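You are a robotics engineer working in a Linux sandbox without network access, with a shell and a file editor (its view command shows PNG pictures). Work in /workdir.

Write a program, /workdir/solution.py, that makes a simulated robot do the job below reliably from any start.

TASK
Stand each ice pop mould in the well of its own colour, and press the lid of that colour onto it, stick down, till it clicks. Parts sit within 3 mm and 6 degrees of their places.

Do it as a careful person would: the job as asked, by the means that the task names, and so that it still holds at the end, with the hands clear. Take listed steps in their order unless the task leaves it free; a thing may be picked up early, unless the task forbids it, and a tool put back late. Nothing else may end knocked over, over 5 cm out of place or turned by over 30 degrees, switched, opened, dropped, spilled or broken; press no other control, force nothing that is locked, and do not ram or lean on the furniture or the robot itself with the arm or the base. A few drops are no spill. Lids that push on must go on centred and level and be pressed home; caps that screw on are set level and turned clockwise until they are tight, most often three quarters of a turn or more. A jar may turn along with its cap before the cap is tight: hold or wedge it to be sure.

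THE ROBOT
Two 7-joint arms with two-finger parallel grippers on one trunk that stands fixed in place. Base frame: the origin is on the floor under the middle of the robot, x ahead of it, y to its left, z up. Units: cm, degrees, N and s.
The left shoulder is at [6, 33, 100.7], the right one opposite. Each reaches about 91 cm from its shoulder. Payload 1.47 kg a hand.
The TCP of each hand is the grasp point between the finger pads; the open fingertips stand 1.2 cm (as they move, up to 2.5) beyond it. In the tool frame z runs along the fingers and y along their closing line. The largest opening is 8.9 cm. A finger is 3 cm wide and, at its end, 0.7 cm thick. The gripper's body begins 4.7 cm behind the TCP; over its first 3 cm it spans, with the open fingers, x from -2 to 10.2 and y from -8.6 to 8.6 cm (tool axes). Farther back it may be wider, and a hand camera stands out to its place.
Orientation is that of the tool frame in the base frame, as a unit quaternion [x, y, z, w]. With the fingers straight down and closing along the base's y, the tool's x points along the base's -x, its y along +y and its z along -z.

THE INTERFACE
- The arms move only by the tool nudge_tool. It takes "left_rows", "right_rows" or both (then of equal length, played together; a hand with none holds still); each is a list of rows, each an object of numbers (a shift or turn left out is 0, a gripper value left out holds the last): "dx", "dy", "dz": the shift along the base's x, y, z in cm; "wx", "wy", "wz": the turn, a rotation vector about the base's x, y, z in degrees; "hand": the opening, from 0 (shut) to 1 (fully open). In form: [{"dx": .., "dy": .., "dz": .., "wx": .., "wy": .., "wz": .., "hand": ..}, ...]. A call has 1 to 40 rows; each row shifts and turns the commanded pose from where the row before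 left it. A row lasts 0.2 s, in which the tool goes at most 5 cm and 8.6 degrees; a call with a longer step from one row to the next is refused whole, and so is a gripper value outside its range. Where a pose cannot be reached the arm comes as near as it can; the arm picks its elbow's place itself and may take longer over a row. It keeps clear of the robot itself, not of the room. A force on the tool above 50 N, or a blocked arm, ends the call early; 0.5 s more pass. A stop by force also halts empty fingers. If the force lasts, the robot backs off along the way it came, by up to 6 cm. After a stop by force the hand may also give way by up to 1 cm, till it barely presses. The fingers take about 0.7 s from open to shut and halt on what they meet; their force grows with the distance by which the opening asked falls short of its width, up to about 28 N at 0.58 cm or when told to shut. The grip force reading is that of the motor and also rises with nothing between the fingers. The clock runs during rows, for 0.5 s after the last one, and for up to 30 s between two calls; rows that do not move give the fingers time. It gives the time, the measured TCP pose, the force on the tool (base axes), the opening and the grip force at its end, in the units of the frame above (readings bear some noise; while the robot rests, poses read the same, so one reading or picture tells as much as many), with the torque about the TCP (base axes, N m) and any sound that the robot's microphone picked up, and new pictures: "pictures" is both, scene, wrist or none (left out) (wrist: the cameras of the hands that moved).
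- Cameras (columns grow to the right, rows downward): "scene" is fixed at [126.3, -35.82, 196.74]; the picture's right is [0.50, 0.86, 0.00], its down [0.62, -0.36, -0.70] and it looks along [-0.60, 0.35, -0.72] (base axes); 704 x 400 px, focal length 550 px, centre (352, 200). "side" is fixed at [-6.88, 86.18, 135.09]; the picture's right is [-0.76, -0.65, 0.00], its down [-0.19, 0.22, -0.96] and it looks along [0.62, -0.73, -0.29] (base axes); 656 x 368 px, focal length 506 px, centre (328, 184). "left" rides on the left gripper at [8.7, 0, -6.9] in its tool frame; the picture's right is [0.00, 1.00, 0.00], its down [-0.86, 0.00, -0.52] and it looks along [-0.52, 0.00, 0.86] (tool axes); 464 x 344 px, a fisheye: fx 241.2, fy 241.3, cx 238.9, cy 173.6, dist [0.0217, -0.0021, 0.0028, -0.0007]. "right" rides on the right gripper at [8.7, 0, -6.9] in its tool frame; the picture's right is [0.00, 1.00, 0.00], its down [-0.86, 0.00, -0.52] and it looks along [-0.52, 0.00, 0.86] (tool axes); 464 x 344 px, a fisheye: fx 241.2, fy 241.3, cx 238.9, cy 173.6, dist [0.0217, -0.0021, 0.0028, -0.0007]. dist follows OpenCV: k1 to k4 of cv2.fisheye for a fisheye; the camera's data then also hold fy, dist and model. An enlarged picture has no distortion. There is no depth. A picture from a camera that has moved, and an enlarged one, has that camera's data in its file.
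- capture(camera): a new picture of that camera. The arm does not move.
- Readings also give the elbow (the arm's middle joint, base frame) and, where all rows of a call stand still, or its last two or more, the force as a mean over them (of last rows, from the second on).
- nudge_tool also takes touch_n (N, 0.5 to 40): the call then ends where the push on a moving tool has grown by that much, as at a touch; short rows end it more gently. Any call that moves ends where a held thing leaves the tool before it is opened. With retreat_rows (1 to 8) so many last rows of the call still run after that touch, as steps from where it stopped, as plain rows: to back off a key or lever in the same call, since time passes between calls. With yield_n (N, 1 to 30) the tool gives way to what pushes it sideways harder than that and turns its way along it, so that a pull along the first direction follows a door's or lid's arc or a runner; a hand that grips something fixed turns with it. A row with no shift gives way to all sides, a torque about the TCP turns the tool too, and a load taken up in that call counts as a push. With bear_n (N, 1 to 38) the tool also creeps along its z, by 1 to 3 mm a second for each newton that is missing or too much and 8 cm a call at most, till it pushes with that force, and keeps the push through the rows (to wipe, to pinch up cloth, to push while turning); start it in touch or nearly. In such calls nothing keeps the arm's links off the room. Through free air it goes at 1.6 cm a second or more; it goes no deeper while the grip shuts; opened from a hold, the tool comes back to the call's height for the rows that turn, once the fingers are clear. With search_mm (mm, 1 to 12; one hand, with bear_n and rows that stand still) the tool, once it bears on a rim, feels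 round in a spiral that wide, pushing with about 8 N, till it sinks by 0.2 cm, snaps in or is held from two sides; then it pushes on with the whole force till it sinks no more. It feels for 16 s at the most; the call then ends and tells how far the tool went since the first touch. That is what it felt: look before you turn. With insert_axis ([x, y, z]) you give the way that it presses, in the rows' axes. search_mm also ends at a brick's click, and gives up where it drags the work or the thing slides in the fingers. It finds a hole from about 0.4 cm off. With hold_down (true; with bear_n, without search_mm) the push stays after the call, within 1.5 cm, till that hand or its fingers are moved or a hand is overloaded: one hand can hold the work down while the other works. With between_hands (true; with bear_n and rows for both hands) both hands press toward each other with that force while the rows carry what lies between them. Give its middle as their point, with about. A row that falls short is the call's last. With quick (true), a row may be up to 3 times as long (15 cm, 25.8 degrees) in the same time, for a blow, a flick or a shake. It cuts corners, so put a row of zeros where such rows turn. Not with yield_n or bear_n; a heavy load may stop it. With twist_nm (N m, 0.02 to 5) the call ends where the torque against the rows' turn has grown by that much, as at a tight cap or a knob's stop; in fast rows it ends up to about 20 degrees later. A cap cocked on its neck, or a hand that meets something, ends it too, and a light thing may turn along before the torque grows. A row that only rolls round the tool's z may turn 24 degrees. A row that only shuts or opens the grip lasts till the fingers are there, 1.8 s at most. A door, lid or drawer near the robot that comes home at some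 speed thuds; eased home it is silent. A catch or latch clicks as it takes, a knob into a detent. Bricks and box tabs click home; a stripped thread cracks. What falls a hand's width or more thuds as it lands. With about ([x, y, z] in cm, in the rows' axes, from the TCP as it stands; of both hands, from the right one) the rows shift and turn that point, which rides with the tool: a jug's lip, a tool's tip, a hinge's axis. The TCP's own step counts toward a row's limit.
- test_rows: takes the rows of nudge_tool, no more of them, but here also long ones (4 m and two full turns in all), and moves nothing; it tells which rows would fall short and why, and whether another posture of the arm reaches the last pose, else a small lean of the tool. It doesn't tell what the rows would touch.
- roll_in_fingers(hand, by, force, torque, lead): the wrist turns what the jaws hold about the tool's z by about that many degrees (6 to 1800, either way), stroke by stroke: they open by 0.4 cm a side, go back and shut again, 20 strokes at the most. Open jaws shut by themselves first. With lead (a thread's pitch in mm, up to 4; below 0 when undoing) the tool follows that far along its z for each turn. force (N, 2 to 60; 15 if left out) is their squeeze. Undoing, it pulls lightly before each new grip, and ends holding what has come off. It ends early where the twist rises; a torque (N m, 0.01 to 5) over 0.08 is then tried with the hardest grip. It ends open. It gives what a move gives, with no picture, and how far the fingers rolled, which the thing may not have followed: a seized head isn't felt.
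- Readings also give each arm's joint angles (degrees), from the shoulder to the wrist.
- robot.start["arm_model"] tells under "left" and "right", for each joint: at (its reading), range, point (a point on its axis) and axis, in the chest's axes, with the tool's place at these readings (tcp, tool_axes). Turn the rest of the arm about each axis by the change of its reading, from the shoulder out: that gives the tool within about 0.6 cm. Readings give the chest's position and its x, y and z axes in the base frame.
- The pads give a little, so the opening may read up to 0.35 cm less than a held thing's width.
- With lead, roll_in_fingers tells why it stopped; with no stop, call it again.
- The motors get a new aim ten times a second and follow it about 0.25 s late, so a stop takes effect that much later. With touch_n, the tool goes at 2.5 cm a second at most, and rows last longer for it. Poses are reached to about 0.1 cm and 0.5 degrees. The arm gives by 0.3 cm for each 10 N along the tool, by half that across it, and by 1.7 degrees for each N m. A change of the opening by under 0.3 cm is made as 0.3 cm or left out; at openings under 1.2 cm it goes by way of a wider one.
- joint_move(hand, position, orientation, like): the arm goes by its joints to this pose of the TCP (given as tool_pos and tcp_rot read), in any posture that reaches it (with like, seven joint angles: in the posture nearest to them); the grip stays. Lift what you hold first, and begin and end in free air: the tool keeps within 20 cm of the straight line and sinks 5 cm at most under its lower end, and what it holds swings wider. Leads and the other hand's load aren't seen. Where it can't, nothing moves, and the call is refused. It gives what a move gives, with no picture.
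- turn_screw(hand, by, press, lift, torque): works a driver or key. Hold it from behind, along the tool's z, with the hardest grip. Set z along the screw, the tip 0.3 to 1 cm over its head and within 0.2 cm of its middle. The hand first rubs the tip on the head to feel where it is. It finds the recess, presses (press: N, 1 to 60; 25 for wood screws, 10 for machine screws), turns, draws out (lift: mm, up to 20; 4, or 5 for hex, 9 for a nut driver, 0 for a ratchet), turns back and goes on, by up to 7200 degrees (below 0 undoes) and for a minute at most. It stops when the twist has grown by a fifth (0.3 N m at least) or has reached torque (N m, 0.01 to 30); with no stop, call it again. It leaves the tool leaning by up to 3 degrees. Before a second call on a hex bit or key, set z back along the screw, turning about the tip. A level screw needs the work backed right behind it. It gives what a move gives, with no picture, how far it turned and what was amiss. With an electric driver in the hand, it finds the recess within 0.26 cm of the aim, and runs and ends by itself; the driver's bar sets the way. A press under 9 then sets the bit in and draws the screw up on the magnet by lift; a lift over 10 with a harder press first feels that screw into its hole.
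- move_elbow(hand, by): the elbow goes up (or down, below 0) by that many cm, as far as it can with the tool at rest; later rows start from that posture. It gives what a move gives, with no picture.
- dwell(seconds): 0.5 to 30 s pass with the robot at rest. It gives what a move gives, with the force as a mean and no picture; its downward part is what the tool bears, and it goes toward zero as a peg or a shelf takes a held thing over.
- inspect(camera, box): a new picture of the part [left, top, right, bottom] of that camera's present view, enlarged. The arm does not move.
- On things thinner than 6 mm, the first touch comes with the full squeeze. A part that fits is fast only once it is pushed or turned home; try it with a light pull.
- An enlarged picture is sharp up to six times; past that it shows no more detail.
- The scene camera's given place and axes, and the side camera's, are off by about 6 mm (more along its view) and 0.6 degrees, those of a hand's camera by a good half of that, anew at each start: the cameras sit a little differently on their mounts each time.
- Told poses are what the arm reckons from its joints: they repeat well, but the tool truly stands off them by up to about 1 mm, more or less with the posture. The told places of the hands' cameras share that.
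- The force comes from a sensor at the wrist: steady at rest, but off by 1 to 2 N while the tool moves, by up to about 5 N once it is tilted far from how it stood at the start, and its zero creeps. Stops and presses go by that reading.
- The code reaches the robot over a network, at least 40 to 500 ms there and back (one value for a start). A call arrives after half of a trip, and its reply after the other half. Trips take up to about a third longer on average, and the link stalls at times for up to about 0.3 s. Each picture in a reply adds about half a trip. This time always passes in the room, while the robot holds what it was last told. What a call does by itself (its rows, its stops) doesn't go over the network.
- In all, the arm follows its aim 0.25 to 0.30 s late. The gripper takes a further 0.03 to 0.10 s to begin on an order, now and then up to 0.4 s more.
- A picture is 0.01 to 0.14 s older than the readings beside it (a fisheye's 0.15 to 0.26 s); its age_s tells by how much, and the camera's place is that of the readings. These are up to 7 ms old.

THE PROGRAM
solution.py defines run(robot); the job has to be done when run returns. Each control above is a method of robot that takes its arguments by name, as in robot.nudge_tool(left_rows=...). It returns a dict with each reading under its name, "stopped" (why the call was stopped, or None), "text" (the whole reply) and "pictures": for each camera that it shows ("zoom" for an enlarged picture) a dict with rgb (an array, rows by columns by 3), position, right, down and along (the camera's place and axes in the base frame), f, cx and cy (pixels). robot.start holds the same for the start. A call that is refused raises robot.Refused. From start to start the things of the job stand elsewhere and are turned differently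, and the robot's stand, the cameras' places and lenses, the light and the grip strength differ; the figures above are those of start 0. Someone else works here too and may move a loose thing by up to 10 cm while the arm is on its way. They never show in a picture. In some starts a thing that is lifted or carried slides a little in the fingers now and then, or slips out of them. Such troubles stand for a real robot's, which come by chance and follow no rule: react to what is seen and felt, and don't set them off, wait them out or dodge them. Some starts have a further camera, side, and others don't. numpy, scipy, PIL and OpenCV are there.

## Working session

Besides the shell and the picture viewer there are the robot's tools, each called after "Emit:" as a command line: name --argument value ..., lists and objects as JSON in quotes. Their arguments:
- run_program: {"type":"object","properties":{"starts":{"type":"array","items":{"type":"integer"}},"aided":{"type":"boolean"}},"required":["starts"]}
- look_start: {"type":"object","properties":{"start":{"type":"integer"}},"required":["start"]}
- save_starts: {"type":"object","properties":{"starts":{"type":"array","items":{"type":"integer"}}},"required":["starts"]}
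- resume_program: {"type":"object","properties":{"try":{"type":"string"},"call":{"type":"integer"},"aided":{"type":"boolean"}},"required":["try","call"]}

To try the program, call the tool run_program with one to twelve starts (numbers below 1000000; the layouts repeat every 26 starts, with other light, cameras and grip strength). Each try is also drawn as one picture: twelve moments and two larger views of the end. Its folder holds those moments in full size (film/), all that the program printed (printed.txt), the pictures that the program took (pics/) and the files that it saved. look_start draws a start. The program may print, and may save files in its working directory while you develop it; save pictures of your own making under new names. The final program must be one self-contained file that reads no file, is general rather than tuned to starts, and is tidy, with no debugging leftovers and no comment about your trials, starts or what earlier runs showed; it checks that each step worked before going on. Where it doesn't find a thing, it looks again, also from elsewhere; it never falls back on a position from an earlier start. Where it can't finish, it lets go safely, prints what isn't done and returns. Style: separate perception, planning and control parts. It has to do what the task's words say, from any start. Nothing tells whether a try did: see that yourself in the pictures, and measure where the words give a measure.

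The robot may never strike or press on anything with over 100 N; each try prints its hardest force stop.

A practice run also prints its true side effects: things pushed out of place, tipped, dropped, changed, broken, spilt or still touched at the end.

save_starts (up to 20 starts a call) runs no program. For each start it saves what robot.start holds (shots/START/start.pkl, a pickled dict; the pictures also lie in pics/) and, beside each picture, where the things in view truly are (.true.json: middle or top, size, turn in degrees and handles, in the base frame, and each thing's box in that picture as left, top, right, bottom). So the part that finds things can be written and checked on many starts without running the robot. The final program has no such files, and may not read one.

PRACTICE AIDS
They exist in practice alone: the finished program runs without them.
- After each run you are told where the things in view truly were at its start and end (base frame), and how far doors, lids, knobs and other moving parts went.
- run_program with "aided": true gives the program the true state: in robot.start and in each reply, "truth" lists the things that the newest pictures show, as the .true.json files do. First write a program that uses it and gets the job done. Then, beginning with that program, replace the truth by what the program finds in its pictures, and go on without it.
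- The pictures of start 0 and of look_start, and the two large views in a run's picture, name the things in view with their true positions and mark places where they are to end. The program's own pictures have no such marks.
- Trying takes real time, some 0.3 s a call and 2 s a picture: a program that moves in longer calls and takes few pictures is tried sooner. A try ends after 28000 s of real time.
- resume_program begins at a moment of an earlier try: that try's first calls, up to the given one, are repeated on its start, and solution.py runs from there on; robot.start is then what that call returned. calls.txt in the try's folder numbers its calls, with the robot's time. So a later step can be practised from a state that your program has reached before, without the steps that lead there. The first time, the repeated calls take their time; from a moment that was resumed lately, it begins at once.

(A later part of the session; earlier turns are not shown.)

```bash
cd /workdir; cat src/a_geometry.py src/b_views.py
```

```text
"""Stand five ice pop moulds in their wells and press their lids on.

The lids stand on their handles, so each is taken by its stick with one hand and
passed to the other, which holds the handle and brings it stick down.

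Units are cm, degrees and N. Poses are 4 x 4 matrices in the robot's base frame.
"""
import contextlib
import copy
import itertools
import re
import time
from collections import Counter, namedtuple

import cv2
import numpy as np
from scipy.spatial.transform import Rotation


# =============================================================================
# Geometry
# =============================================================================

def shift(x=0.0, y=0.0, z=0.0):
    pose = np.eye(4)
    pose[:3, 3] = x, y, z
    return pose


def turn(x=0.0, y=0.0, z=0.0):
    """Pose turned by a rotation vector."""
    pose = np.eye(4)
    pose[:3, :3] = cv2.Rodrigues(np.radians([x, y, z]))[0]
    return pose


def nudged(pose, step):
    """The pose shifted by step[:3] and turned by step[3:], in its own axes."""
    return pose @ shift(*step[:3]) @ turn(*step[3:])


def inverse(pose):
    result = np.eye(4)
    result[:3, :3] = pose[:3, :3].T
    result[:3, 3] = -pose[:3, :3].T @ pose[:3, 3]
    return result


def apply(pose, points):
    return np.asarray(points, float) @ pose[:3, :3].T + pose[:3, 3]


def step_between(start, end):
    """Shift and rotation vector from one pose to another, in the base's axes."""
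    rotation = Rotation.from_matrix(end[:3, :3] @ start[:3, :3].T)
    return np.r_[end[:3, 3] - start[:3, 3], rotation.as_rotvec(degrees=True)]


def stepped(pose, step):
    """The pose shifted by step[:3] and turned by step[3:], in the base's axes."""
    result = turn(*step[3:]) @ pose
    result[:3, 3] = pose[:3, 3] + step[:3]
    return result


def gap_between(start, end):
    """Distance and angle between two poses."""
    step = step_between(start, end)
    return np.linalg.norm(step[:3]), np.linalg.norm(step[3:])


def heading(pose):
    return np.degrees(np.arctan2(pose[1, 0], pose[0, 0]))


def wrapped(angle, period=360.0):
    return (angle + period / 2) % period - period / 2


def unit(vectors):
    return vectors / np.maximum(np.linalg.norm(vectors, axis=-1, keepdims=True), 1e-9)


class Solid:
    """Convex body between two rounded rectangles (half length, half width, radius, z).

    `mouth` is the outline of an opening in its upper face.
    """
    ANGLES = np.concatenate([np.linspace(0, 90, 7) + 90 * k for k in range(4)])
    COUNT = len(ANGLES)

    def __init__(self, lower, upper, mouth=None):
        self.lower, self.upper = self.ring(*lower), self.ring(*upper)
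        self.mouth = None if mouth is None else self.ring(*mouth, upper[3])
        self.corners = np.r_[self.lower, self.upper]
        self.centre = self.corners.mean(0)
        self.radius = np.linalg.norm(self.corners - self.centre, axis=1).max()
        around = np.roll(self.lower + self.upper, -1, 0) - self.lower - self.upper
        sides = unit(np.cross(around, self.upper - self.lower))
        self.normals = np.r_[sides, [[0, 0, -1], [0, 0, 1]]]
        self.offsets = np.r_[(sides * self.lower).sum(1), -lower[3], upper[3]]

    @classmethod
    def ring(cls, length, width, radius, z):
        angles = np.radians(cls.ANGLES)
        x = np.repeat([1, -1, -1, 1], cls.COUNT // 4) * (length - radius)
        y = np.repeat([1, 1, -1, -1], cls.COUNT // 4) * (width - radius)
        return np.c_[x + radius * np.cos(angles), y + radius * np.sin(angles), np.full(cls.COUNT, z)]

    def hides(self, points, eye, margin=0.0):
        """Whether the body, grown by the margin, stands between the points and the eye."""
        outside = points @ self.normals.T - self.offsets - margin
        rate = (eye - points) @ self.normals.T
        crossing = -outside / np.where(np.abs(rate) < 1e-9, 1e-9, rate)
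        enters = np.where(rate < 0, crossing, -np.inf).max(1)
        leaves = np.where(rate >= 0, crossing, np.inf).min(1)
        return np.maximum(enters, 0.002) < np.minimum(leaves, 1.0)

    def edges(self, eye):
        """Segments (start, end, kind) that show from the eye."""
        facing = self.normals @ eye > self.offsets
        sides, bottom, top = facing[:-2], facing[-2], facing[-1]
        lower_next, upper_next = np.roll(self.lower, -1, 0), np.roll(self.upper, -1, 0)
        groups = [(self.lower, lower_next, sides != bottom, OUTLINE),
                  (self.upper, upper_next, sides != top, OUTLINE),
                  (lower_next, upper_next, sides != np.roll(sides, -1), OUTLINE)]
        if self.mouth is not None and top:
            groups += [(self.upper, upper_next, sides, RIM),
                       (self.mouth, np.roll(self.mouth, -1, 0), np.ones_like(sides), MOUTH)]
        if bottom:
            groups.append((self.lower, lower_next, sides, CREASE))
        return (np.concatenate([start[shown] for start, _, shown, _ in groups]),
                np.concatenate([end[shown] for _, end, shown, _ in groups]),
                np.concatenate([np.full(shown.sum(), kind) for _, _, shown, kind in groups]))


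# Kinds of edges: against the background, outer and inner edge of a rim, between two faces.
OUTLINE, RIM, MOUTH, CREASE = range(4)


def prism(length, width, radius, bottom, top, mouth=None):
    return Solid((length, width, radius, bottom), (length, width, radius, top), mouth)


# =============================================================================
# The parts. Each has x along its length and z from its closed to its open end.
# =============================================================================

COLOURS = ("pink", "blue", "green", "yellow", "red")  # as the wells follow each other
TABLE_HEIGHT = 90.0
PLATE_HEIGHT, WELL_HEIGHT, WELL_PITCH = 1.03, 4.16, 4.4
MOULD_HEIGHT = 8.43
HANDLE_WIDTH, STICK_WIDTH, CAP_BACK, CAP_LIP, LID_HEIGHT = 2.18, 0.44, 3.17, 4.2, 9.68
LID_TOUCH, LID_HOME = 3.7, 3.52  # the mould's rim along the lid's z, loosely on and clicked home

SHAPES = {
    "well": [prism(2.49, 1.6, 1.4, PLATE_HEIGHT, WELL_HEIGHT, (2.245, 1.355, 1.16))],
    "mould": [Solid((2.0, 1.1, 0.89, 0.0), (2.295, 1.39, 1.19, MOULD_HEIGHT), (2.01, 1.11, 0.91))],
    "lid": [prism(2.645, 1.745, 1.56, CAP_BACK, CAP_LIP, (2.445, 1.55, 1.37)),
            prism(0.69, STICK_WIDTH / 2, 0.19, LID_HOME, LID_HEIGHT),
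            prism(1.6, 0.79, 0.69, 0.4, CAP_BACK),
            prism(1.895, HANDLE_WIDTH / 2, 0.98, 0.0, 0.4)],
}


class Piece:
    """A coloured part at a pose within a body; a body is a list of pieces."""

    def __init__(self, kind, colour, pose=np.eye(4)):
        self.kind, self.colour, self.pose = kind, colour, pose
        self.solids, self.part = SHAPES[kind], (kind, colour)

    def moved(self, pose):
        return Piece(self.kind, self.colour, pose @ self.pose)

    def corners(self):
        return apply(self.pose, np.concatenate([solid.corners for solid in self.solids]))

    def middle(self):
        corners = self.corners()
        return (corners.min(0) + corners.max(0)) / 2


def placed(body, pose):
    return [piece.moved(pose) for piece in body]


def solids_of(pieces):
    return [(solid, piece.pose) for piece in pieces for solid in piece.solids]


def well_pose(colour):
    """Pose of a well in the rack's frame."""
    return shift(y=(COLOURS.index(colour) - 2) * WELL_PITCH)


def resting(kind, tilt, spin=0.0):
    """Pose of a part, tipped over by the tilt, that rests on z = 0 with its middle over the origin."""
    piece = Piece(kind, None, turn(x=tilt) @ turn(z=spin))
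    return shift(*-piece.middle()[:2], -piece.corners()[:, 2].min()) @ piece.pose


WELLS = [Piece("well", colour, well_pose(colour)) for colour in COLOURS]
PLATE = prism(3.6, 11.6, 0.3, 0.0, PLATE_HEIGHT)
PARTS = list(itertools.product(("mould", "lid"), COLOURS))
# How the parts come to rest on the table; standing is the first.
RESTS = {"mould": [resting("mould", *way) for way in ((0,), (88,), (88, 90), (180,))],
         "lid": [resting("lid", *way) for way in ((0,), (78,), (105,), (77, 90), (110, 90))]}


# =============================================================================
# The hand, in the tool's frame
# =============================================================================

HANDS = ("left", "right")
FULL_OPENING = 8.9
CAMERA = shift(8.7, 0, -6.93) @ turn(y=-31.17) @ turn(z=90)
FINGER_BOXES = 4  # so many of the hand's boxes are the fingers


def finger_reach(opening):
    """How far the fingertips stand beyond the TCP."""
    return 2.45 - 0.09 * (opening / 2 - 0.7) ** 2


def hand_boxes(opening):
    """Boxes (lower corner, upper corner) that hold the hand."""
    y, tip = opening / 2, finger_reach(opening)
    one_side = [((-1.5, y, tip - 4.45), (1.5, y + 0.7, tip)),
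                ((-0.8, y, tip - 6.7), (0.8, y + 1.35, tip - 0.35)),
                ((-1.3, y + 0.3, -6.0), (1.3, y + 2.7, tip - 3.7)),
                ((-1.0, y + 2.7, -8.0), (1.0, min(y + 4.75, 8.6), tip - 4.6))]
    boxes = []
    for low, high in one_side:
        boxes += [(low, high), ((low[0], -high[1], low[2]), (high[0], -low[1], high[2]))]
    return np.array(boxes + [((-2.2, -5.1, -8.0), (2.2, 5.1, -4.7)),     # palm
                             ((-3.9, -5.1, -15.0), (3.9, 5.1, -8.0)),    # body
                             ((-6.0, -1.8, -13.0), (-3.0, 1.8, -7.5)),   # box on its back
                             ((3.5, -0.6, -12.0), (8.0, 0.6, -8.0)),     # camera stalk
                             ((7.2, -1.5, -9.7), (11.2, 1.5, -5.7)),     # camera
                             ((-5.0, -5.0, -30.0), (5.0, 5.0, -15.0))])  # wrist


def hand_screens(tool, opening):
    """The fingers, their links and the palm as (solid, pose), to tell what they hide."""
    screens = []
    for low, high in hand_boxes(opening)[:2 * FINGER_BOXES + 1]:
        (x, y, _), (length, width, _) = (low + high) / 2, (high - low) / 2
        screens.append((prism(length, width, 0.05, low[2], high[2]), tool @ shift(x, y)))
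    return screens


# =============================================================================
# Perception: pictures
# =============================================================================

WOOD, PALE, UNKNOWN = 5, 6, 7  # labels of pixels that have none of the parts' colours


def label_colours(rgb):
    """For each pixel the index of its part colour, or WOOD, PALE or UNKNOWN (dark)."""
    smooth = cv2.GaussianBlur(rgb.astype(np.float32) / 255, (0, 0), 0.7)
    hue, strength, value = cv2.split(cv2.cvtColor(smooth, cv2.COLOR_RGB2HSV))
    hue = np.where(hue > 290, hue - 360, hue)
    red = (hue > -4) & (hue < 16) & (strength > 0.55)
    tests = [(hue < 9) & (hue > -45) & (strength > 0.2) & ~red,
             (hue > 195) & (hue < 255) & (strength > 0.27),
             (hue > 66) & (hue < 160) & (strength > 0.3),
             (hue > 33) & (hue < 62) & (strength > np.clip(0.62 - (hue - 36) * 0.016, 0.42, 0.68)),
             red]
    labels = np.where((strength > 0.22) & (hue > 9) & (hue < 48), WOOD, PALE).astype(np.uint8)
    labels[value < 0.22] = UNKNOWN
    for index, test in enumerate(tests):
        labels[test & (value > 0.13)] = index
    return labels


def camera_pose(picture):
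    axes = np.array([picture["right"], picture["down"], picture["along"]], float).T
    pose = shift(*picture["position"])
    pose[:3, :3] = Rotation.from_matrix(axes).as_matrix()
    return pose


class View:
    """A picture with its camera.

    `mount` corrects the camera's told pose; `screens` are parts of the robot in its way.
    """

    def __init__(self, picture, mount=np.eye(4), screens=()):
        self.rgb = np.asarray(picture["rgb"])
        self.size = np.array(self.rgb.shape[1::-1])
        self.told = camera_pose(picture)
        self.pose = self.told @ mount
        self.focal = np.array([picture["f"], picture.get("fy", picture["f"])], float)
        self.centre = np.array([picture["cx"], picture["cy"]], float) - 0.5
        self.fisheye = picture["dist"] if picture.get("model") == "fisheye" else None
        self.labels = label_colours(self.rgb)
        self.smooth = cv2.GaussianBlur(self.rgb.astype(np.float32), (0, 0), 0.8)
        self.screens = list(screens)

    @property
    def eye(self):
        return self.pose[:3, 3]

    def project(self, points, pose=None):
        local = apply(inverse(self.pose if pose is None else pose), points)
        if self.fisheye is None:
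            flat = local[..., :2] / np.maximum(local[..., 2:], 0.1)
        else:
            radius = np.maximum(np.linalg.norm(local[..., :2], axis=-1, keepdims=True), 1e-9)
            angle = np.arctan2(radius, local[..., 2:])
            bend = 1 + sum(k * angle ** (2 * n + 2) for n, k in enumerate(self.fisheye))
            flat = local[..., :2] / radius * angle * bend
        return flat * self.focal + self.centre

    def contains(self, pixels, border=0.0):
        return ((pixels >= border) & (pixels <= self.size - 1 - border)).all(-1)

    def pixels_per_cm(self, points):
        return self.focal[0] / np.linalg.norm(points - self.eye, axis=-1)

    def outlines(self, solids):
        """The convex outline of each (solid, pose), in eighths of a pixel."""
        pixels = self.project(np.array([apply(pose, solid.corners) for solid, pose in solids]))
        return [cv2.convexHull(corners) for corners in np.round(8 * np.clip(pixels, -4000, 4000)).astype(np.int32)]

    def silhouette(self, solids, grow=0):
        """Mask of the pixels that the (solid, pose) cover."""
        mask = np.zeros(self.labels.shape, np.uint8)
        for outline in self.outlines(solids) if solids else ():
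            cv2.fillConvexPoly(mask, outline, 1, shift=3)
        return cv2.dilate(mask, np.ones((2 * grow + 1, 2 * grow + 1), np.uint8)) > 0


# =============================================================================
# Perception: finding a body by its silhouette
# =============================================================================

Match = namedtuple("Match", "score share pose")


class Search:
    """Finds bodies in some views; the pixels of the `known` pieces count for nothing."""
    CELL = 0.5
    XS, YS, ZS = np.arange(32, 92, CELL), np.arange(-62, 56, CELL), np.arange(0.5, 13, 1.0)

    def __init__(self, views, known=()):
        self.views = views
        self.labels, self.cells = [], {}
        for view in views:
            coloured = (view.labels < WOOD).astype(np.uint8)
            blurred = cv2.dilate(coloured, cv2.getStructuringElement(cv2.MORPH_CROSS, (3, 3))) > coloured
            self.labels.append(np.where(view.silhouette(view.screens) | blurred, UNKNOWN, view.labels))
        self.explain(known)

    def explain(self, pieces):
        for view, labels in zip(self.views, self.labels):
            for piece in pieces:
                grow = min(int(0.25 * view.pixels_per_cm(piece.pose[:3, 3])), 20)
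                covered = view.silhouette(solids_of([piece]), grow)
                labels[covered & (self.votes(piece)[labels] > 0)] = UNKNOWN

    def branch(self):
        """A copy that can be told of pieces without changing this search."""
        branch = copy.copy(self)
        branch.labels = [labels.copy() for labels in self.labels]
        return branch

    @staticmethod
    def votes(piece):
        """What each label says for the piece being there."""
        votes = np.array([-0.25] * len(COLOURS) + [-1.0, -0.05 if piece.kind == "well" else -0.6, -0.03])
        votes[COLOURS.index(piece.colour)] = 1.0
        if piece.colour == "red":
            votes[COLOURS.index("pink")] = 0.5  # its gloss looks pink
        return votes.astype(np.float32)

    def cover(self, pieces):
        """Area (cm2) that speaks for the pieces less that against them, and their seen area."""
        score = area = 0.0
        for view, labels in zip(self.views, self.labels):
            for piece in pieces:
                outlines = view.outlines(solids_of([piece]))
                corners = np.concatenate(outlines)[:, 0] // 8
                low, high = np.maximum(corners.min(0), 0), np.minimum(corners.max(0) + 2, view.size)
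                if (high <= low).any():
                    continue
                mask = np.zeros((high - low)[::-1], np.uint8)
                for outline in outlines:
                    cv2.fillConvexPoly(mask, outline - 8 * low.astype(np.int32), 1, shift=3)
                counts = np.bincount(labels[low[1]:high[1], low[0]:high[0]][mask > 0], minlength=UNKNOWN + 1)
                scale = view.pixels_per_cm(piece.pose[:3, 3]) ** -2
                score += scale * counts @ self.votes(piece)
                area += scale * counts[:UNKNOWN].sum()
        return score, area

    def polish(self, body, pose, steps):
        """Take the given steps, and ever smaller ones, while the silhouette fits better."""
        best = self.cover(placed(body, pose))[0]
        for size in (1.0, 0.5, 0.2):
            for _ in range(10):
                before = best
                for step in size * np.r_[steps, -steps]:
                    trial = nudged(pose, step)
                    score = self.cover(placed(body, trial))[0]
                    if score > best:
                        best, pose = score, trial
                if best == before:
                    break
        return pose

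    def candidates(self, body, table, headings, count):
        """The best poses on a grid over the table, judged by points within the body."""
        if table not in self.cells:
            grid = np.stack(np.meshgrid(table + self.ZS, self.XS, self.YS, indexing="ij"), -1)[..., [1, 2, 0]]
            pixels = [np.round(view.project(grid)) for view in self.views]
            seen = [view.contains(at) for view, at in zip(self.views, pixels)]
            self.cells[table] = [(inside, at[inside].astype(int).T) for inside, at in zip(seen, pixels)]
        scores = np.zeros((len(headings), len(self.XS), len(self.YS)), np.float32)
        for piece in body:
            field = np.zeros((len(self.ZS), len(self.XS), len(self.YS)), np.float32)
            for labels, (seen, (u, v)) in zip(self.labels, self.cells[table]):
                field[seen] += self.votes(piece)[labels[v, u]]
            points = apply(piece.pose, np.concatenate(
                [solid.centre + share * (solid.corners[3::7] - solid.centre)
                 for solid in piece.solids for share in (0.4, 0.85)]))
            for score, angle in zip(scores, headings):
                for x, y, z in apply(turn(z=angle), points):
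                    layer = field[int(np.clip(z, 0, len(self.ZS) - 1))]
                    score += np.roll(layer, (-round(x / self.CELL), -round(y / self.CELL)), (0, 1))
        poses = []
        for _ in range(count):
            k, i, j = np.unravel_index(scores.argmax(), scores.shape)
            if scores[k, i, j] <= 0:
                break
            poses.append(shift(self.XS[i], self.YS[j], table) @ turn(z=headings[k]))
            scores[:, max(i - 6, 0):i + 7, max(j - 6, 0):j + 7] = 0
        return poses

    def match(self, body, pose):
        score, area = self.cover(placed(body, pose))
        return Match(score, score / max(area, 6.0), pose)

    def matches(self, body, table, rest=np.eye(4), sweep=180):
        """Matches of the body, resting as `rest`, at the likeliest places on the table."""
        resting = placed(body, rest)
        span = max(np.linalg.norm(piece.corners()[:, :2], axis=1).max() for piece in resting)
        steps = np.diag([0.6, 0.6, 0, 0, 0, np.degrees(0.6 / span)])[[0, 1, 5]]
        for pose in self.candidates(resting, table, np.arange(0, sweep, 12.0), 4):
            pose = self.polish(resting, pose, steps[:2])
            turned = [pose @ turn(z=angle) for angle in np.arange(0, sweep, 20)]
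            pose = self.polish(resting, max(turned, key=lambda trial: self.match(resting, trial).score), steps)
            yield self.match(body, pose @ rest)
```

```bash
cd /workdir; cat src/c_fit.py src/d_scene.py
```

```text
# =============================================================================
# Perception: measuring a pose from edges
# =============================================================================

def hidden(points, eye, solids, margin):
    """Which of the points the (solid, pose) hide from the eye."""
    result = np.zeros(len(points), bool)
    middle = points.mean(0)
    sight, spread = unit(middle - eye), np.linalg.norm(points - middle, axis=1).max()
    for solid, pose in solids:
        if np.linalg.norm(np.cross(apply(pose, solid.centre) - eye, sight)) < spread + solid.radius + margin:
            local = inverse(pose)
            result |= solid.hides(apply(local, points), apply(local, eye), margin)
    return result


def edge_points(view, piece, scene):
    """Points on the piece's edges that the view should show, their kinds and outward normals."""
    kin = view.silhouette(solids_of([other for other in scene if other.colour == piece.colour]))
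    found = []
    for solid in piece.solids:
        eye = apply(inverse(piece.pose), view.eye)
        start, end, kinds = solid.edges(eye)
        lengths = np.linalg.norm(np.cross(end - start, unit(start - eye)), axis=1)  # as they look from the eye
        marks = np.arange(0.01, lengths.sum(), 0.13 * solid.upper[:, 1].max() ** 0.6)
        index = np.searchsorted(np.cumsum(lengths), marks)
        back = (np.cumsum(lengths)[index] - marks) / lengths[index]
        local, kinds = end[index] - back[:, None] * (end - start)[index], kinds[index]
        points = apply(piece.pose, local)
        pixels = view.project(points)
        tangents = unit(view.project(apply(piece.pose, local + 0.01 * unit(end - start)[index])) - pixels)
        normals = tangents[:, ::-1] * [1, -1]
        middles = np.where(kinds[:, None] == OUTLINE, solid.centre, solid.upper.mean(0))
        normals *= np.where(((pixels - view.project(apply(piece.pose, middles))) * normals).sum(1) < 0, -1, 1)[:, None]
        beyond = pixels + normals * np.maximum(0.12 * view.pixels_per_cm(points), 2.0)[:, None]
        others = [(other, pose) for other, pose in solids_of(scene) if not (other is solid and pose is piece.pose)]
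        keep = (view.contains(pixels, 4) & view.contains(beyond)
                & ~hidden(points, view.eye, others, 0.03) & ~hidden(points, view.eye, view.screens, 0.1))
        if piece.kind == "well":
            keep &= local[:, 2] > WELL_HEIGHT - 0.8  # lower down the wall mirrors the white plate
        u, v = np.round(beyond[keep]).astype(int).T
        kinds = np.where((kinds[keep] == OUTLINE) & kin[v, u], CREASE, kinds[keep])
        found.append((points[keep], kinds, normals[keep]))
    return [np.concatenate(column) for column in zip(*found)]


def profiles(image, pixels, normals, offsets):
    """The image along each normal, averaged a little along the edge."""
    total = 0.0
    for across in (-1.5, 0.0, 1.5):
        at = (pixels + across * normals[:, ::-1] * [1, -1])[:, None] + normals[:, None] * offsets[:, None]
        at = at.astype(np.float32)
        total = total + cv2.remap(image, at[..., 0], at[..., 1], cv2.INTER_LINEAR, borderMode=cv2.BORDER_REPLICATE)
    return total / 3


def match_edges(view, piece, scene, reach):
    """Edge points of the piece, with their normals and the pixels where the picture has them.

    Only matched points are returned; the last value is the number that were looked for.
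    """
    points, kinds, normals = edge_points(view, piece, scene)
    if reach > 0.2:  # from afar only the signed edges are safe
        points, normals, kinds = (column[kinds != CREASE] for column in (points, normals, kinds))
    if not len(points):
        return points, normals, normals, 0
    pixels, scale = view.project(points), view.pixels_per_cm(points.mean(0))
    span, lag = max(int(reach * scale), 2), int(np.clip(0.08 * scale, 2, 5))
    offsets = np.arange(-span - lag - 3, span + lag + 4.0)
    member = (view.labels == COLOURS.index(piece.colour)).astype(np.float32)
    colours = profiles(view.smooth, pixels, normals, offsets)
    inside = profiles(member, pixels, normals, offsets)
    light = np.log(colours.max(2) + 20)

    def falls(values):
        sums = np.cumsum(values, 1)
        middle = np.arange(lag + 3, len(offsets) - lag - 3)
        return (sums[:, middle - 1] - sums[:, middle - lag - 1] - sums[:, middle + lag] + sums[:, middle]) / lag

    glow = falls(inside * np.clip(colours.max(2) / 110, 0, 1))
    shade = falls(light) * inside[:, lag + 3:-lag - 3]
    strength = np.choose(kinds[:, None], [glow, 2 * shade + glow, -2 * shade - glow, 1.5 * np.abs(shade)])
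    near = offsets[lag + 3:-lag - 3]
    best = (strength * np.exp(-0.5 * (near / span) ** 2)).argmax(1)
    rows = np.arange(len(points))
    matched = strength[rows, best] > 0.2

    best = best + lag + 3
    contrast = unit(colours[rows, best + lag] - colours[rows, best - lag])
    window = best[:, None] + np.arange(-3, 4)
    slope = ((colours[rows[:, None], window + 1] - colours[rows[:, None], window - 1]) * contrast[:, None]).sum(2)
    weight = np.maximum(slope - 0.5 * slope.max(1, keepdims=True), 0) + 1e-9
    offset = (weight * offsets[window]).sum(1) / weight.sum(1)
    targets = pixels + normals * offset[:, None]
    return points[matched], normals[matched], targets[matched], len(points)


def fit_edges(views, body, others, poses_of, spread, reaches):
    """Find the parameters at which the body's edges lie on those of the pictures.

    `poses_of(parameters)` gives the body's pose and each camera's; `spread` is how far each
    parameter is expected to lie from zero. Returns the parameters and, for each view, the
    share of the edges that fit and their number.
    """
    spread = np.asarray(spread, float)
    values = np.zeros(len(spread))
    for reach in reaches:
        pose, cameras = poses_of(values)
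        pieces, matches = placed(body, pose), []
        for view, camera in zip(views, cameras):
            view.pose = camera
            found = [match_edges(view, piece, pieces + list(others), reach) for piece in pieces]
            points, normals, targets = (np.concatenate([entry[k] for entry in found]) for k in range(3))
            matches.append((apply(inverse(pose), points), normals / view.pixels_per_cm(points)[:, None],
                            targets, sum(entry[3] for entry in found)))

        def misses(trial):
            body_pose, camera_poses = poses_of(trial)
            return [((view.project(apply(body_pose, points), camera) - targets) * normals).sum(1)
                    for view, camera, (points, normals, targets, _) in zip(views, camera_poses, matches)]

        for tolerance in (reach, reach / 2.5, reach / 5):
            miss = np.concatenate(misses(values))
            jacobian = np.array([np.concatenate(misses(values + step)) - miss for step in np.diag(spread * 1e-3)]) * 1e3
            weights = 1 / (1 + (miss / tolerance) ** 2) ** 2 / max(0.06, reach / 3) ** 2
            normal = (jacobian * weights) @ jacobian.T + np.eye(len(values))
            values = values - spread * np.linalg.solve(normal, (jacobian * weights) @ miss + values / spread)
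    counts = [np.exp(-0.5 * (miss / 0.04) ** 2).sum() for miss in misses(values)]
    return values, [(count / max(match[3], 1), count) for count, match in zip(counts, matches)]


REACHES = (0.6, 0.5, 0.35, 0.25, 0.18, 0.14, 0.12, 0.1)


def measure(views, body, pose, spread, others=(), reaches=REACHES):
    """The body's pose near the given one, and the share of its edges that fit (0 if few show)."""
    cameras = [view.pose for view in views]
    values, fits = fit_edges(views, body, others, lambda step: (nudged(pose, step), cameras), spread, reaches)
    return nudged(pose, values), max(share if count >= 25 else 0.0 for share, count in fits)


def calibrate(views, rack, others):
    """A hand camera's mount and the rack's pose, from views of the rack from several sides."""
    def poses_of(values):
        return nudged(rack, values[:6]), [nudged(view.told, values[6:]) for view in views]

    spread = [1.0, 1.0, 0.3, 0.1, 0.1, 4.0] + [0.35] * 3 + [0.4] * 3
    values, fits = fit_edges(views, WELLS, others, poses_of, spread, (0.9, 0.7) + REACHES)
    return nudged(np.eye(4), values[6:]), nudged(rack, values[:6]), min(share for share, _ in fits)


# =============================================================================
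# Perception: where everything is
# =============================================================================

FOUND = 0.45  # the least share of a silhouette that has to fit
# Shares of edges that have to fit: of the rack or a held part, of a free part, and to leave no doubt.
MEASURED, CLEAR, SURE = 0.4, 0.5, 0.7
RACK_SPREAD = [0.4, 0.4, 0.03, 0.02, 0.02, 1.0]
LOAD_SPREAD = [0.5, 0.1, 0.5, 1.5, 8, 2.5]  # a held part moves mostly in the plane of the pads


def refine(view, body, pose, spread, others):
    """Measure a body that may be well off the given pose, if need be starting from all sides of it."""
    first = measure([view], body, pose, spread, others)
    if first[1] > SURE:
        return first
    steps = np.diag(spread)[np.array(spread) > [0.3] * 3 + [3] * 3]
    best = max((measure([view], body, nudged(pose, step), spread, others) for step in np.r_[steps, -steps]),
               key=lambda fit: fit[1])
    if max(best[1], first[1]) < CLEAR:
        afar = measure([view], body, Search([view], others).polish(body, pose, steps / 2), spread, others)
        best = max(best, afar, key=lambda fit: fit[1])
    return measure([view], body, best[0], spread, others) if best[1] > first[1] + 0.04 else first


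class Scene:
    """What is known of the table: the rack, the parts in place in it and the loose parts."""

    def __init__(self):
        self.rack = None
        self.seated = set()
        self.loose = {}
        self.zone = None  # outline of the area where the job's things stood, free of other things

    @property
    def table(self):
        return TABLE_HEIGHT if self.rack is None else self.rack[2, 3]

    @staticmethod
    def in_rack(part):
        """The part at its place, in the rack's frame."""
        kind, colour = part
        pose = well_pose(colour) @ shift(z=PLATE_HEIGHT)
        return Piece(kind, colour, pose if kind == "mould" else pose @ shift(z=MOULD_HEIGHT + LID_HOME) @ turn(x=180))

    def seat(self, part):
        return self.in_rack(part).moved(self.rack)

    def rack_body(self):
        return WELLS + [self.in_rack(part) for part in PARTS if part in self.seated]

    def rack_corners(self):
        return np.concatenate([well.corners() for well in placed(WELLS, self.rack)])

    def pieces(self, but=()):
        known = [] if self.rack is None else placed(self.rack_body(), self.rack)
        return [piece for piece in known + list(self.loose.values()) if piece.part not in but]

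    def find_rack(self, views):
        """Look for the rack all over the table; returns whether it was found."""
        search, body = Search(views), self.rack_body()
        score, share, pose = max(search.matches(body, self.table, sweep=360), key=lambda match: match.score,
                                 default=Match(0.0, 0.0, None))
        if share < FOUND / 3:  # from above, the wells show mostly their white floors
            return False
        if self.rack is None or search.match(body, self.rack).score < 0.8 * score:
            self.rack = pose
        return True

    def forget(self, part):
        self.seated.discard(part)
        self.loose.pop(part, None)

    def best_match(self, search, part):
        """The score and pose that fit a part best: where it was, at its place or anywhere on the table."""
        body = [Piece(*part)]
        known = [self.seat(part)] + ([self.loose[part]] if part in self.loose else [])
        options = [(1.05, search.match(body, piece.pose)) for piece in known]
        for index, rest in enumerate(RESTS[part[0]]):
            weight, sweep = (0.9, 360) if index else (1.0, 180)  # parts are likelier to stand
            options += [(weight, match) for match in search.matches(body, self.table, rest, sweep)]
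        options = [(weight * match.score, match.pose) for weight, match in options if match.share > FOUND]
        if part in self.loose and search.cover(known[1:])[1] < 6:
            options.append((20.0, known[1].pose))  # out of sight, it is taken to be where it was
        return max(options, key=lambda option: option[0], default=(0.0, None))

    def find_parts(self, views, wanted):
        """Look for the wanted parts anew; returns those that aren't found."""
        search = Search(views, self.pieces(but=wanted))
        for colour in COLOURS:
            # A mould and its lid look much alike, so each in turn gets the first choice.
            outcomes = []
            for order in itertools.permutations(part for part in wanted if part[1] == colour):
                branch, total, found = search.branch(), 0.0, []
                for part in order:
                    score, pose = self.best_match(branch, part)
                    if pose is not None:
                        total += score
                        found.append(Piece(*part, pose))
                        branch.explain(found[-1:])
                outcomes.append((total, branch, found))
            _, search, found = max(outcomes, key=lambda outcome: outcome[0])
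            for part in order:
                self.forget(part)
            for piece in found:
                if piece.kind == "mould" and gap_between(piece.pose, self.seat(piece.part).pose)[0] < 0.01:
                    self.seated.add(piece.part)
                else:
                    self.loose[piece.part] = piece  # a lid counts as loose till it is heard to click
        return [part for part in wanted if part not in self.seated and part not in self.loose]

    def mark_zone(self):
        corners = np.concatenate([piece.corners() for piece in self.pieces()])
        self.zone = cv2.convexHull(corners[:, :2].astype(np.float32))

    def within_zone(self, point):
        """How far the point lies within the zone; below zero outside of it."""
        return cv2.pointPolygonTest(self.zone, (float(point[0]), float(point[1])), True)

    def gone(self, view):
        """The loose parts in whose place the view shows bare table."""
        covered, result = view.silhouette(view.screens, 2), []
        for part, piece in self.loose.items():
            if view.contains(view.project(piece.corners())).all():
                labels = view.labels[view.silhouette(solids_of([piece])) & ~covered]
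                if (len(labels) > 60 and (labels == WOOD).mean() > 0.6
                        and (labels == COLOURS.index(piece.colour)).mean() < 0.12):
                    result.append(part)
        return result

    def measure_loose(self, view, part):
        """Correct a loose part's pose; returns whether it was seen."""
        piece = self.loose[part]
        frame = shift(*piece.middle())
        standing = piece.pose[2, 2] > 0.99
        spread = [1.0, 1.0, 0.1, 0.3, 0.3, 15] if standing else [1.0, 1.0, 0.25, 8, 8, 15]
        body = [piece.moved(inverse(frame))]
        frame, share = refine(view, body, frame, spread, self.pieces(but=[part]))
        if share > CLEAR:
            self.loose[part] = body[0].moved(frame)
        return share > CLEAR

    def measure_rack(self, view, others):
        """Correct the rack's pose; returns whether it was seen."""
        body = [piece for piece in self.rack_body() if piece.kind != "lid"]
        others = others + self.pieces(but=[piece.part for piece in body])
        pose, share = refine(view, body, self.rack, RACK_SPREAD, others)
        if share > MEASURED:
            self.rack = pose
        return share > MEASURED

    def measure_seated(self, view, part, others):
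        """The pose of a part that is in its place, or None."""
        piece = self.seat(part)
        frame = self.seat(("mould", piece.colour)).pose @ shift(z=MOULD_HEIGHT)
        body = [piece.moved(inverse(frame))]
        found, share = refine(view, body, frame, [0.4, 0.4, 0.08, 1.0, 1.0, 3], others + self.pieces(but=[part]))
        if share < CLEAR:
            return None
        if gap_between(frame, found)[0] > 0.8:  # more than the play in a well: the rack has moved
            self.rack = shift(*(found - frame)[:2, 3]) @ self.rack
        return found @ body[0].pose


def measure_load(view, tool, load, others):
    """The piece in the fingers, in the tool's frame, or None if it isn't seen there."""
    pose, share = refine(view, [load], tool, LOAD_SPREAD, others)
    return load.moved(inverse(tool) @ pose) if share > MEASURED else None


def find_load(view, tool, load, others):
    """Roughly where a piece is that has swung or slid far in the fingers, in the tool's frame."""
    search = Search([view], others)
    pose = max((tool @ turn(y=angle) for angle in range(-120, 121, 10)),
               key=lambda trial: search.cover([load.moved(trial)])[0])
    return load.moved(inverse(tool) @ search.polish([load], pose, np.diag(LOAD_SPREAD)[[0, 2, 4]]))
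```

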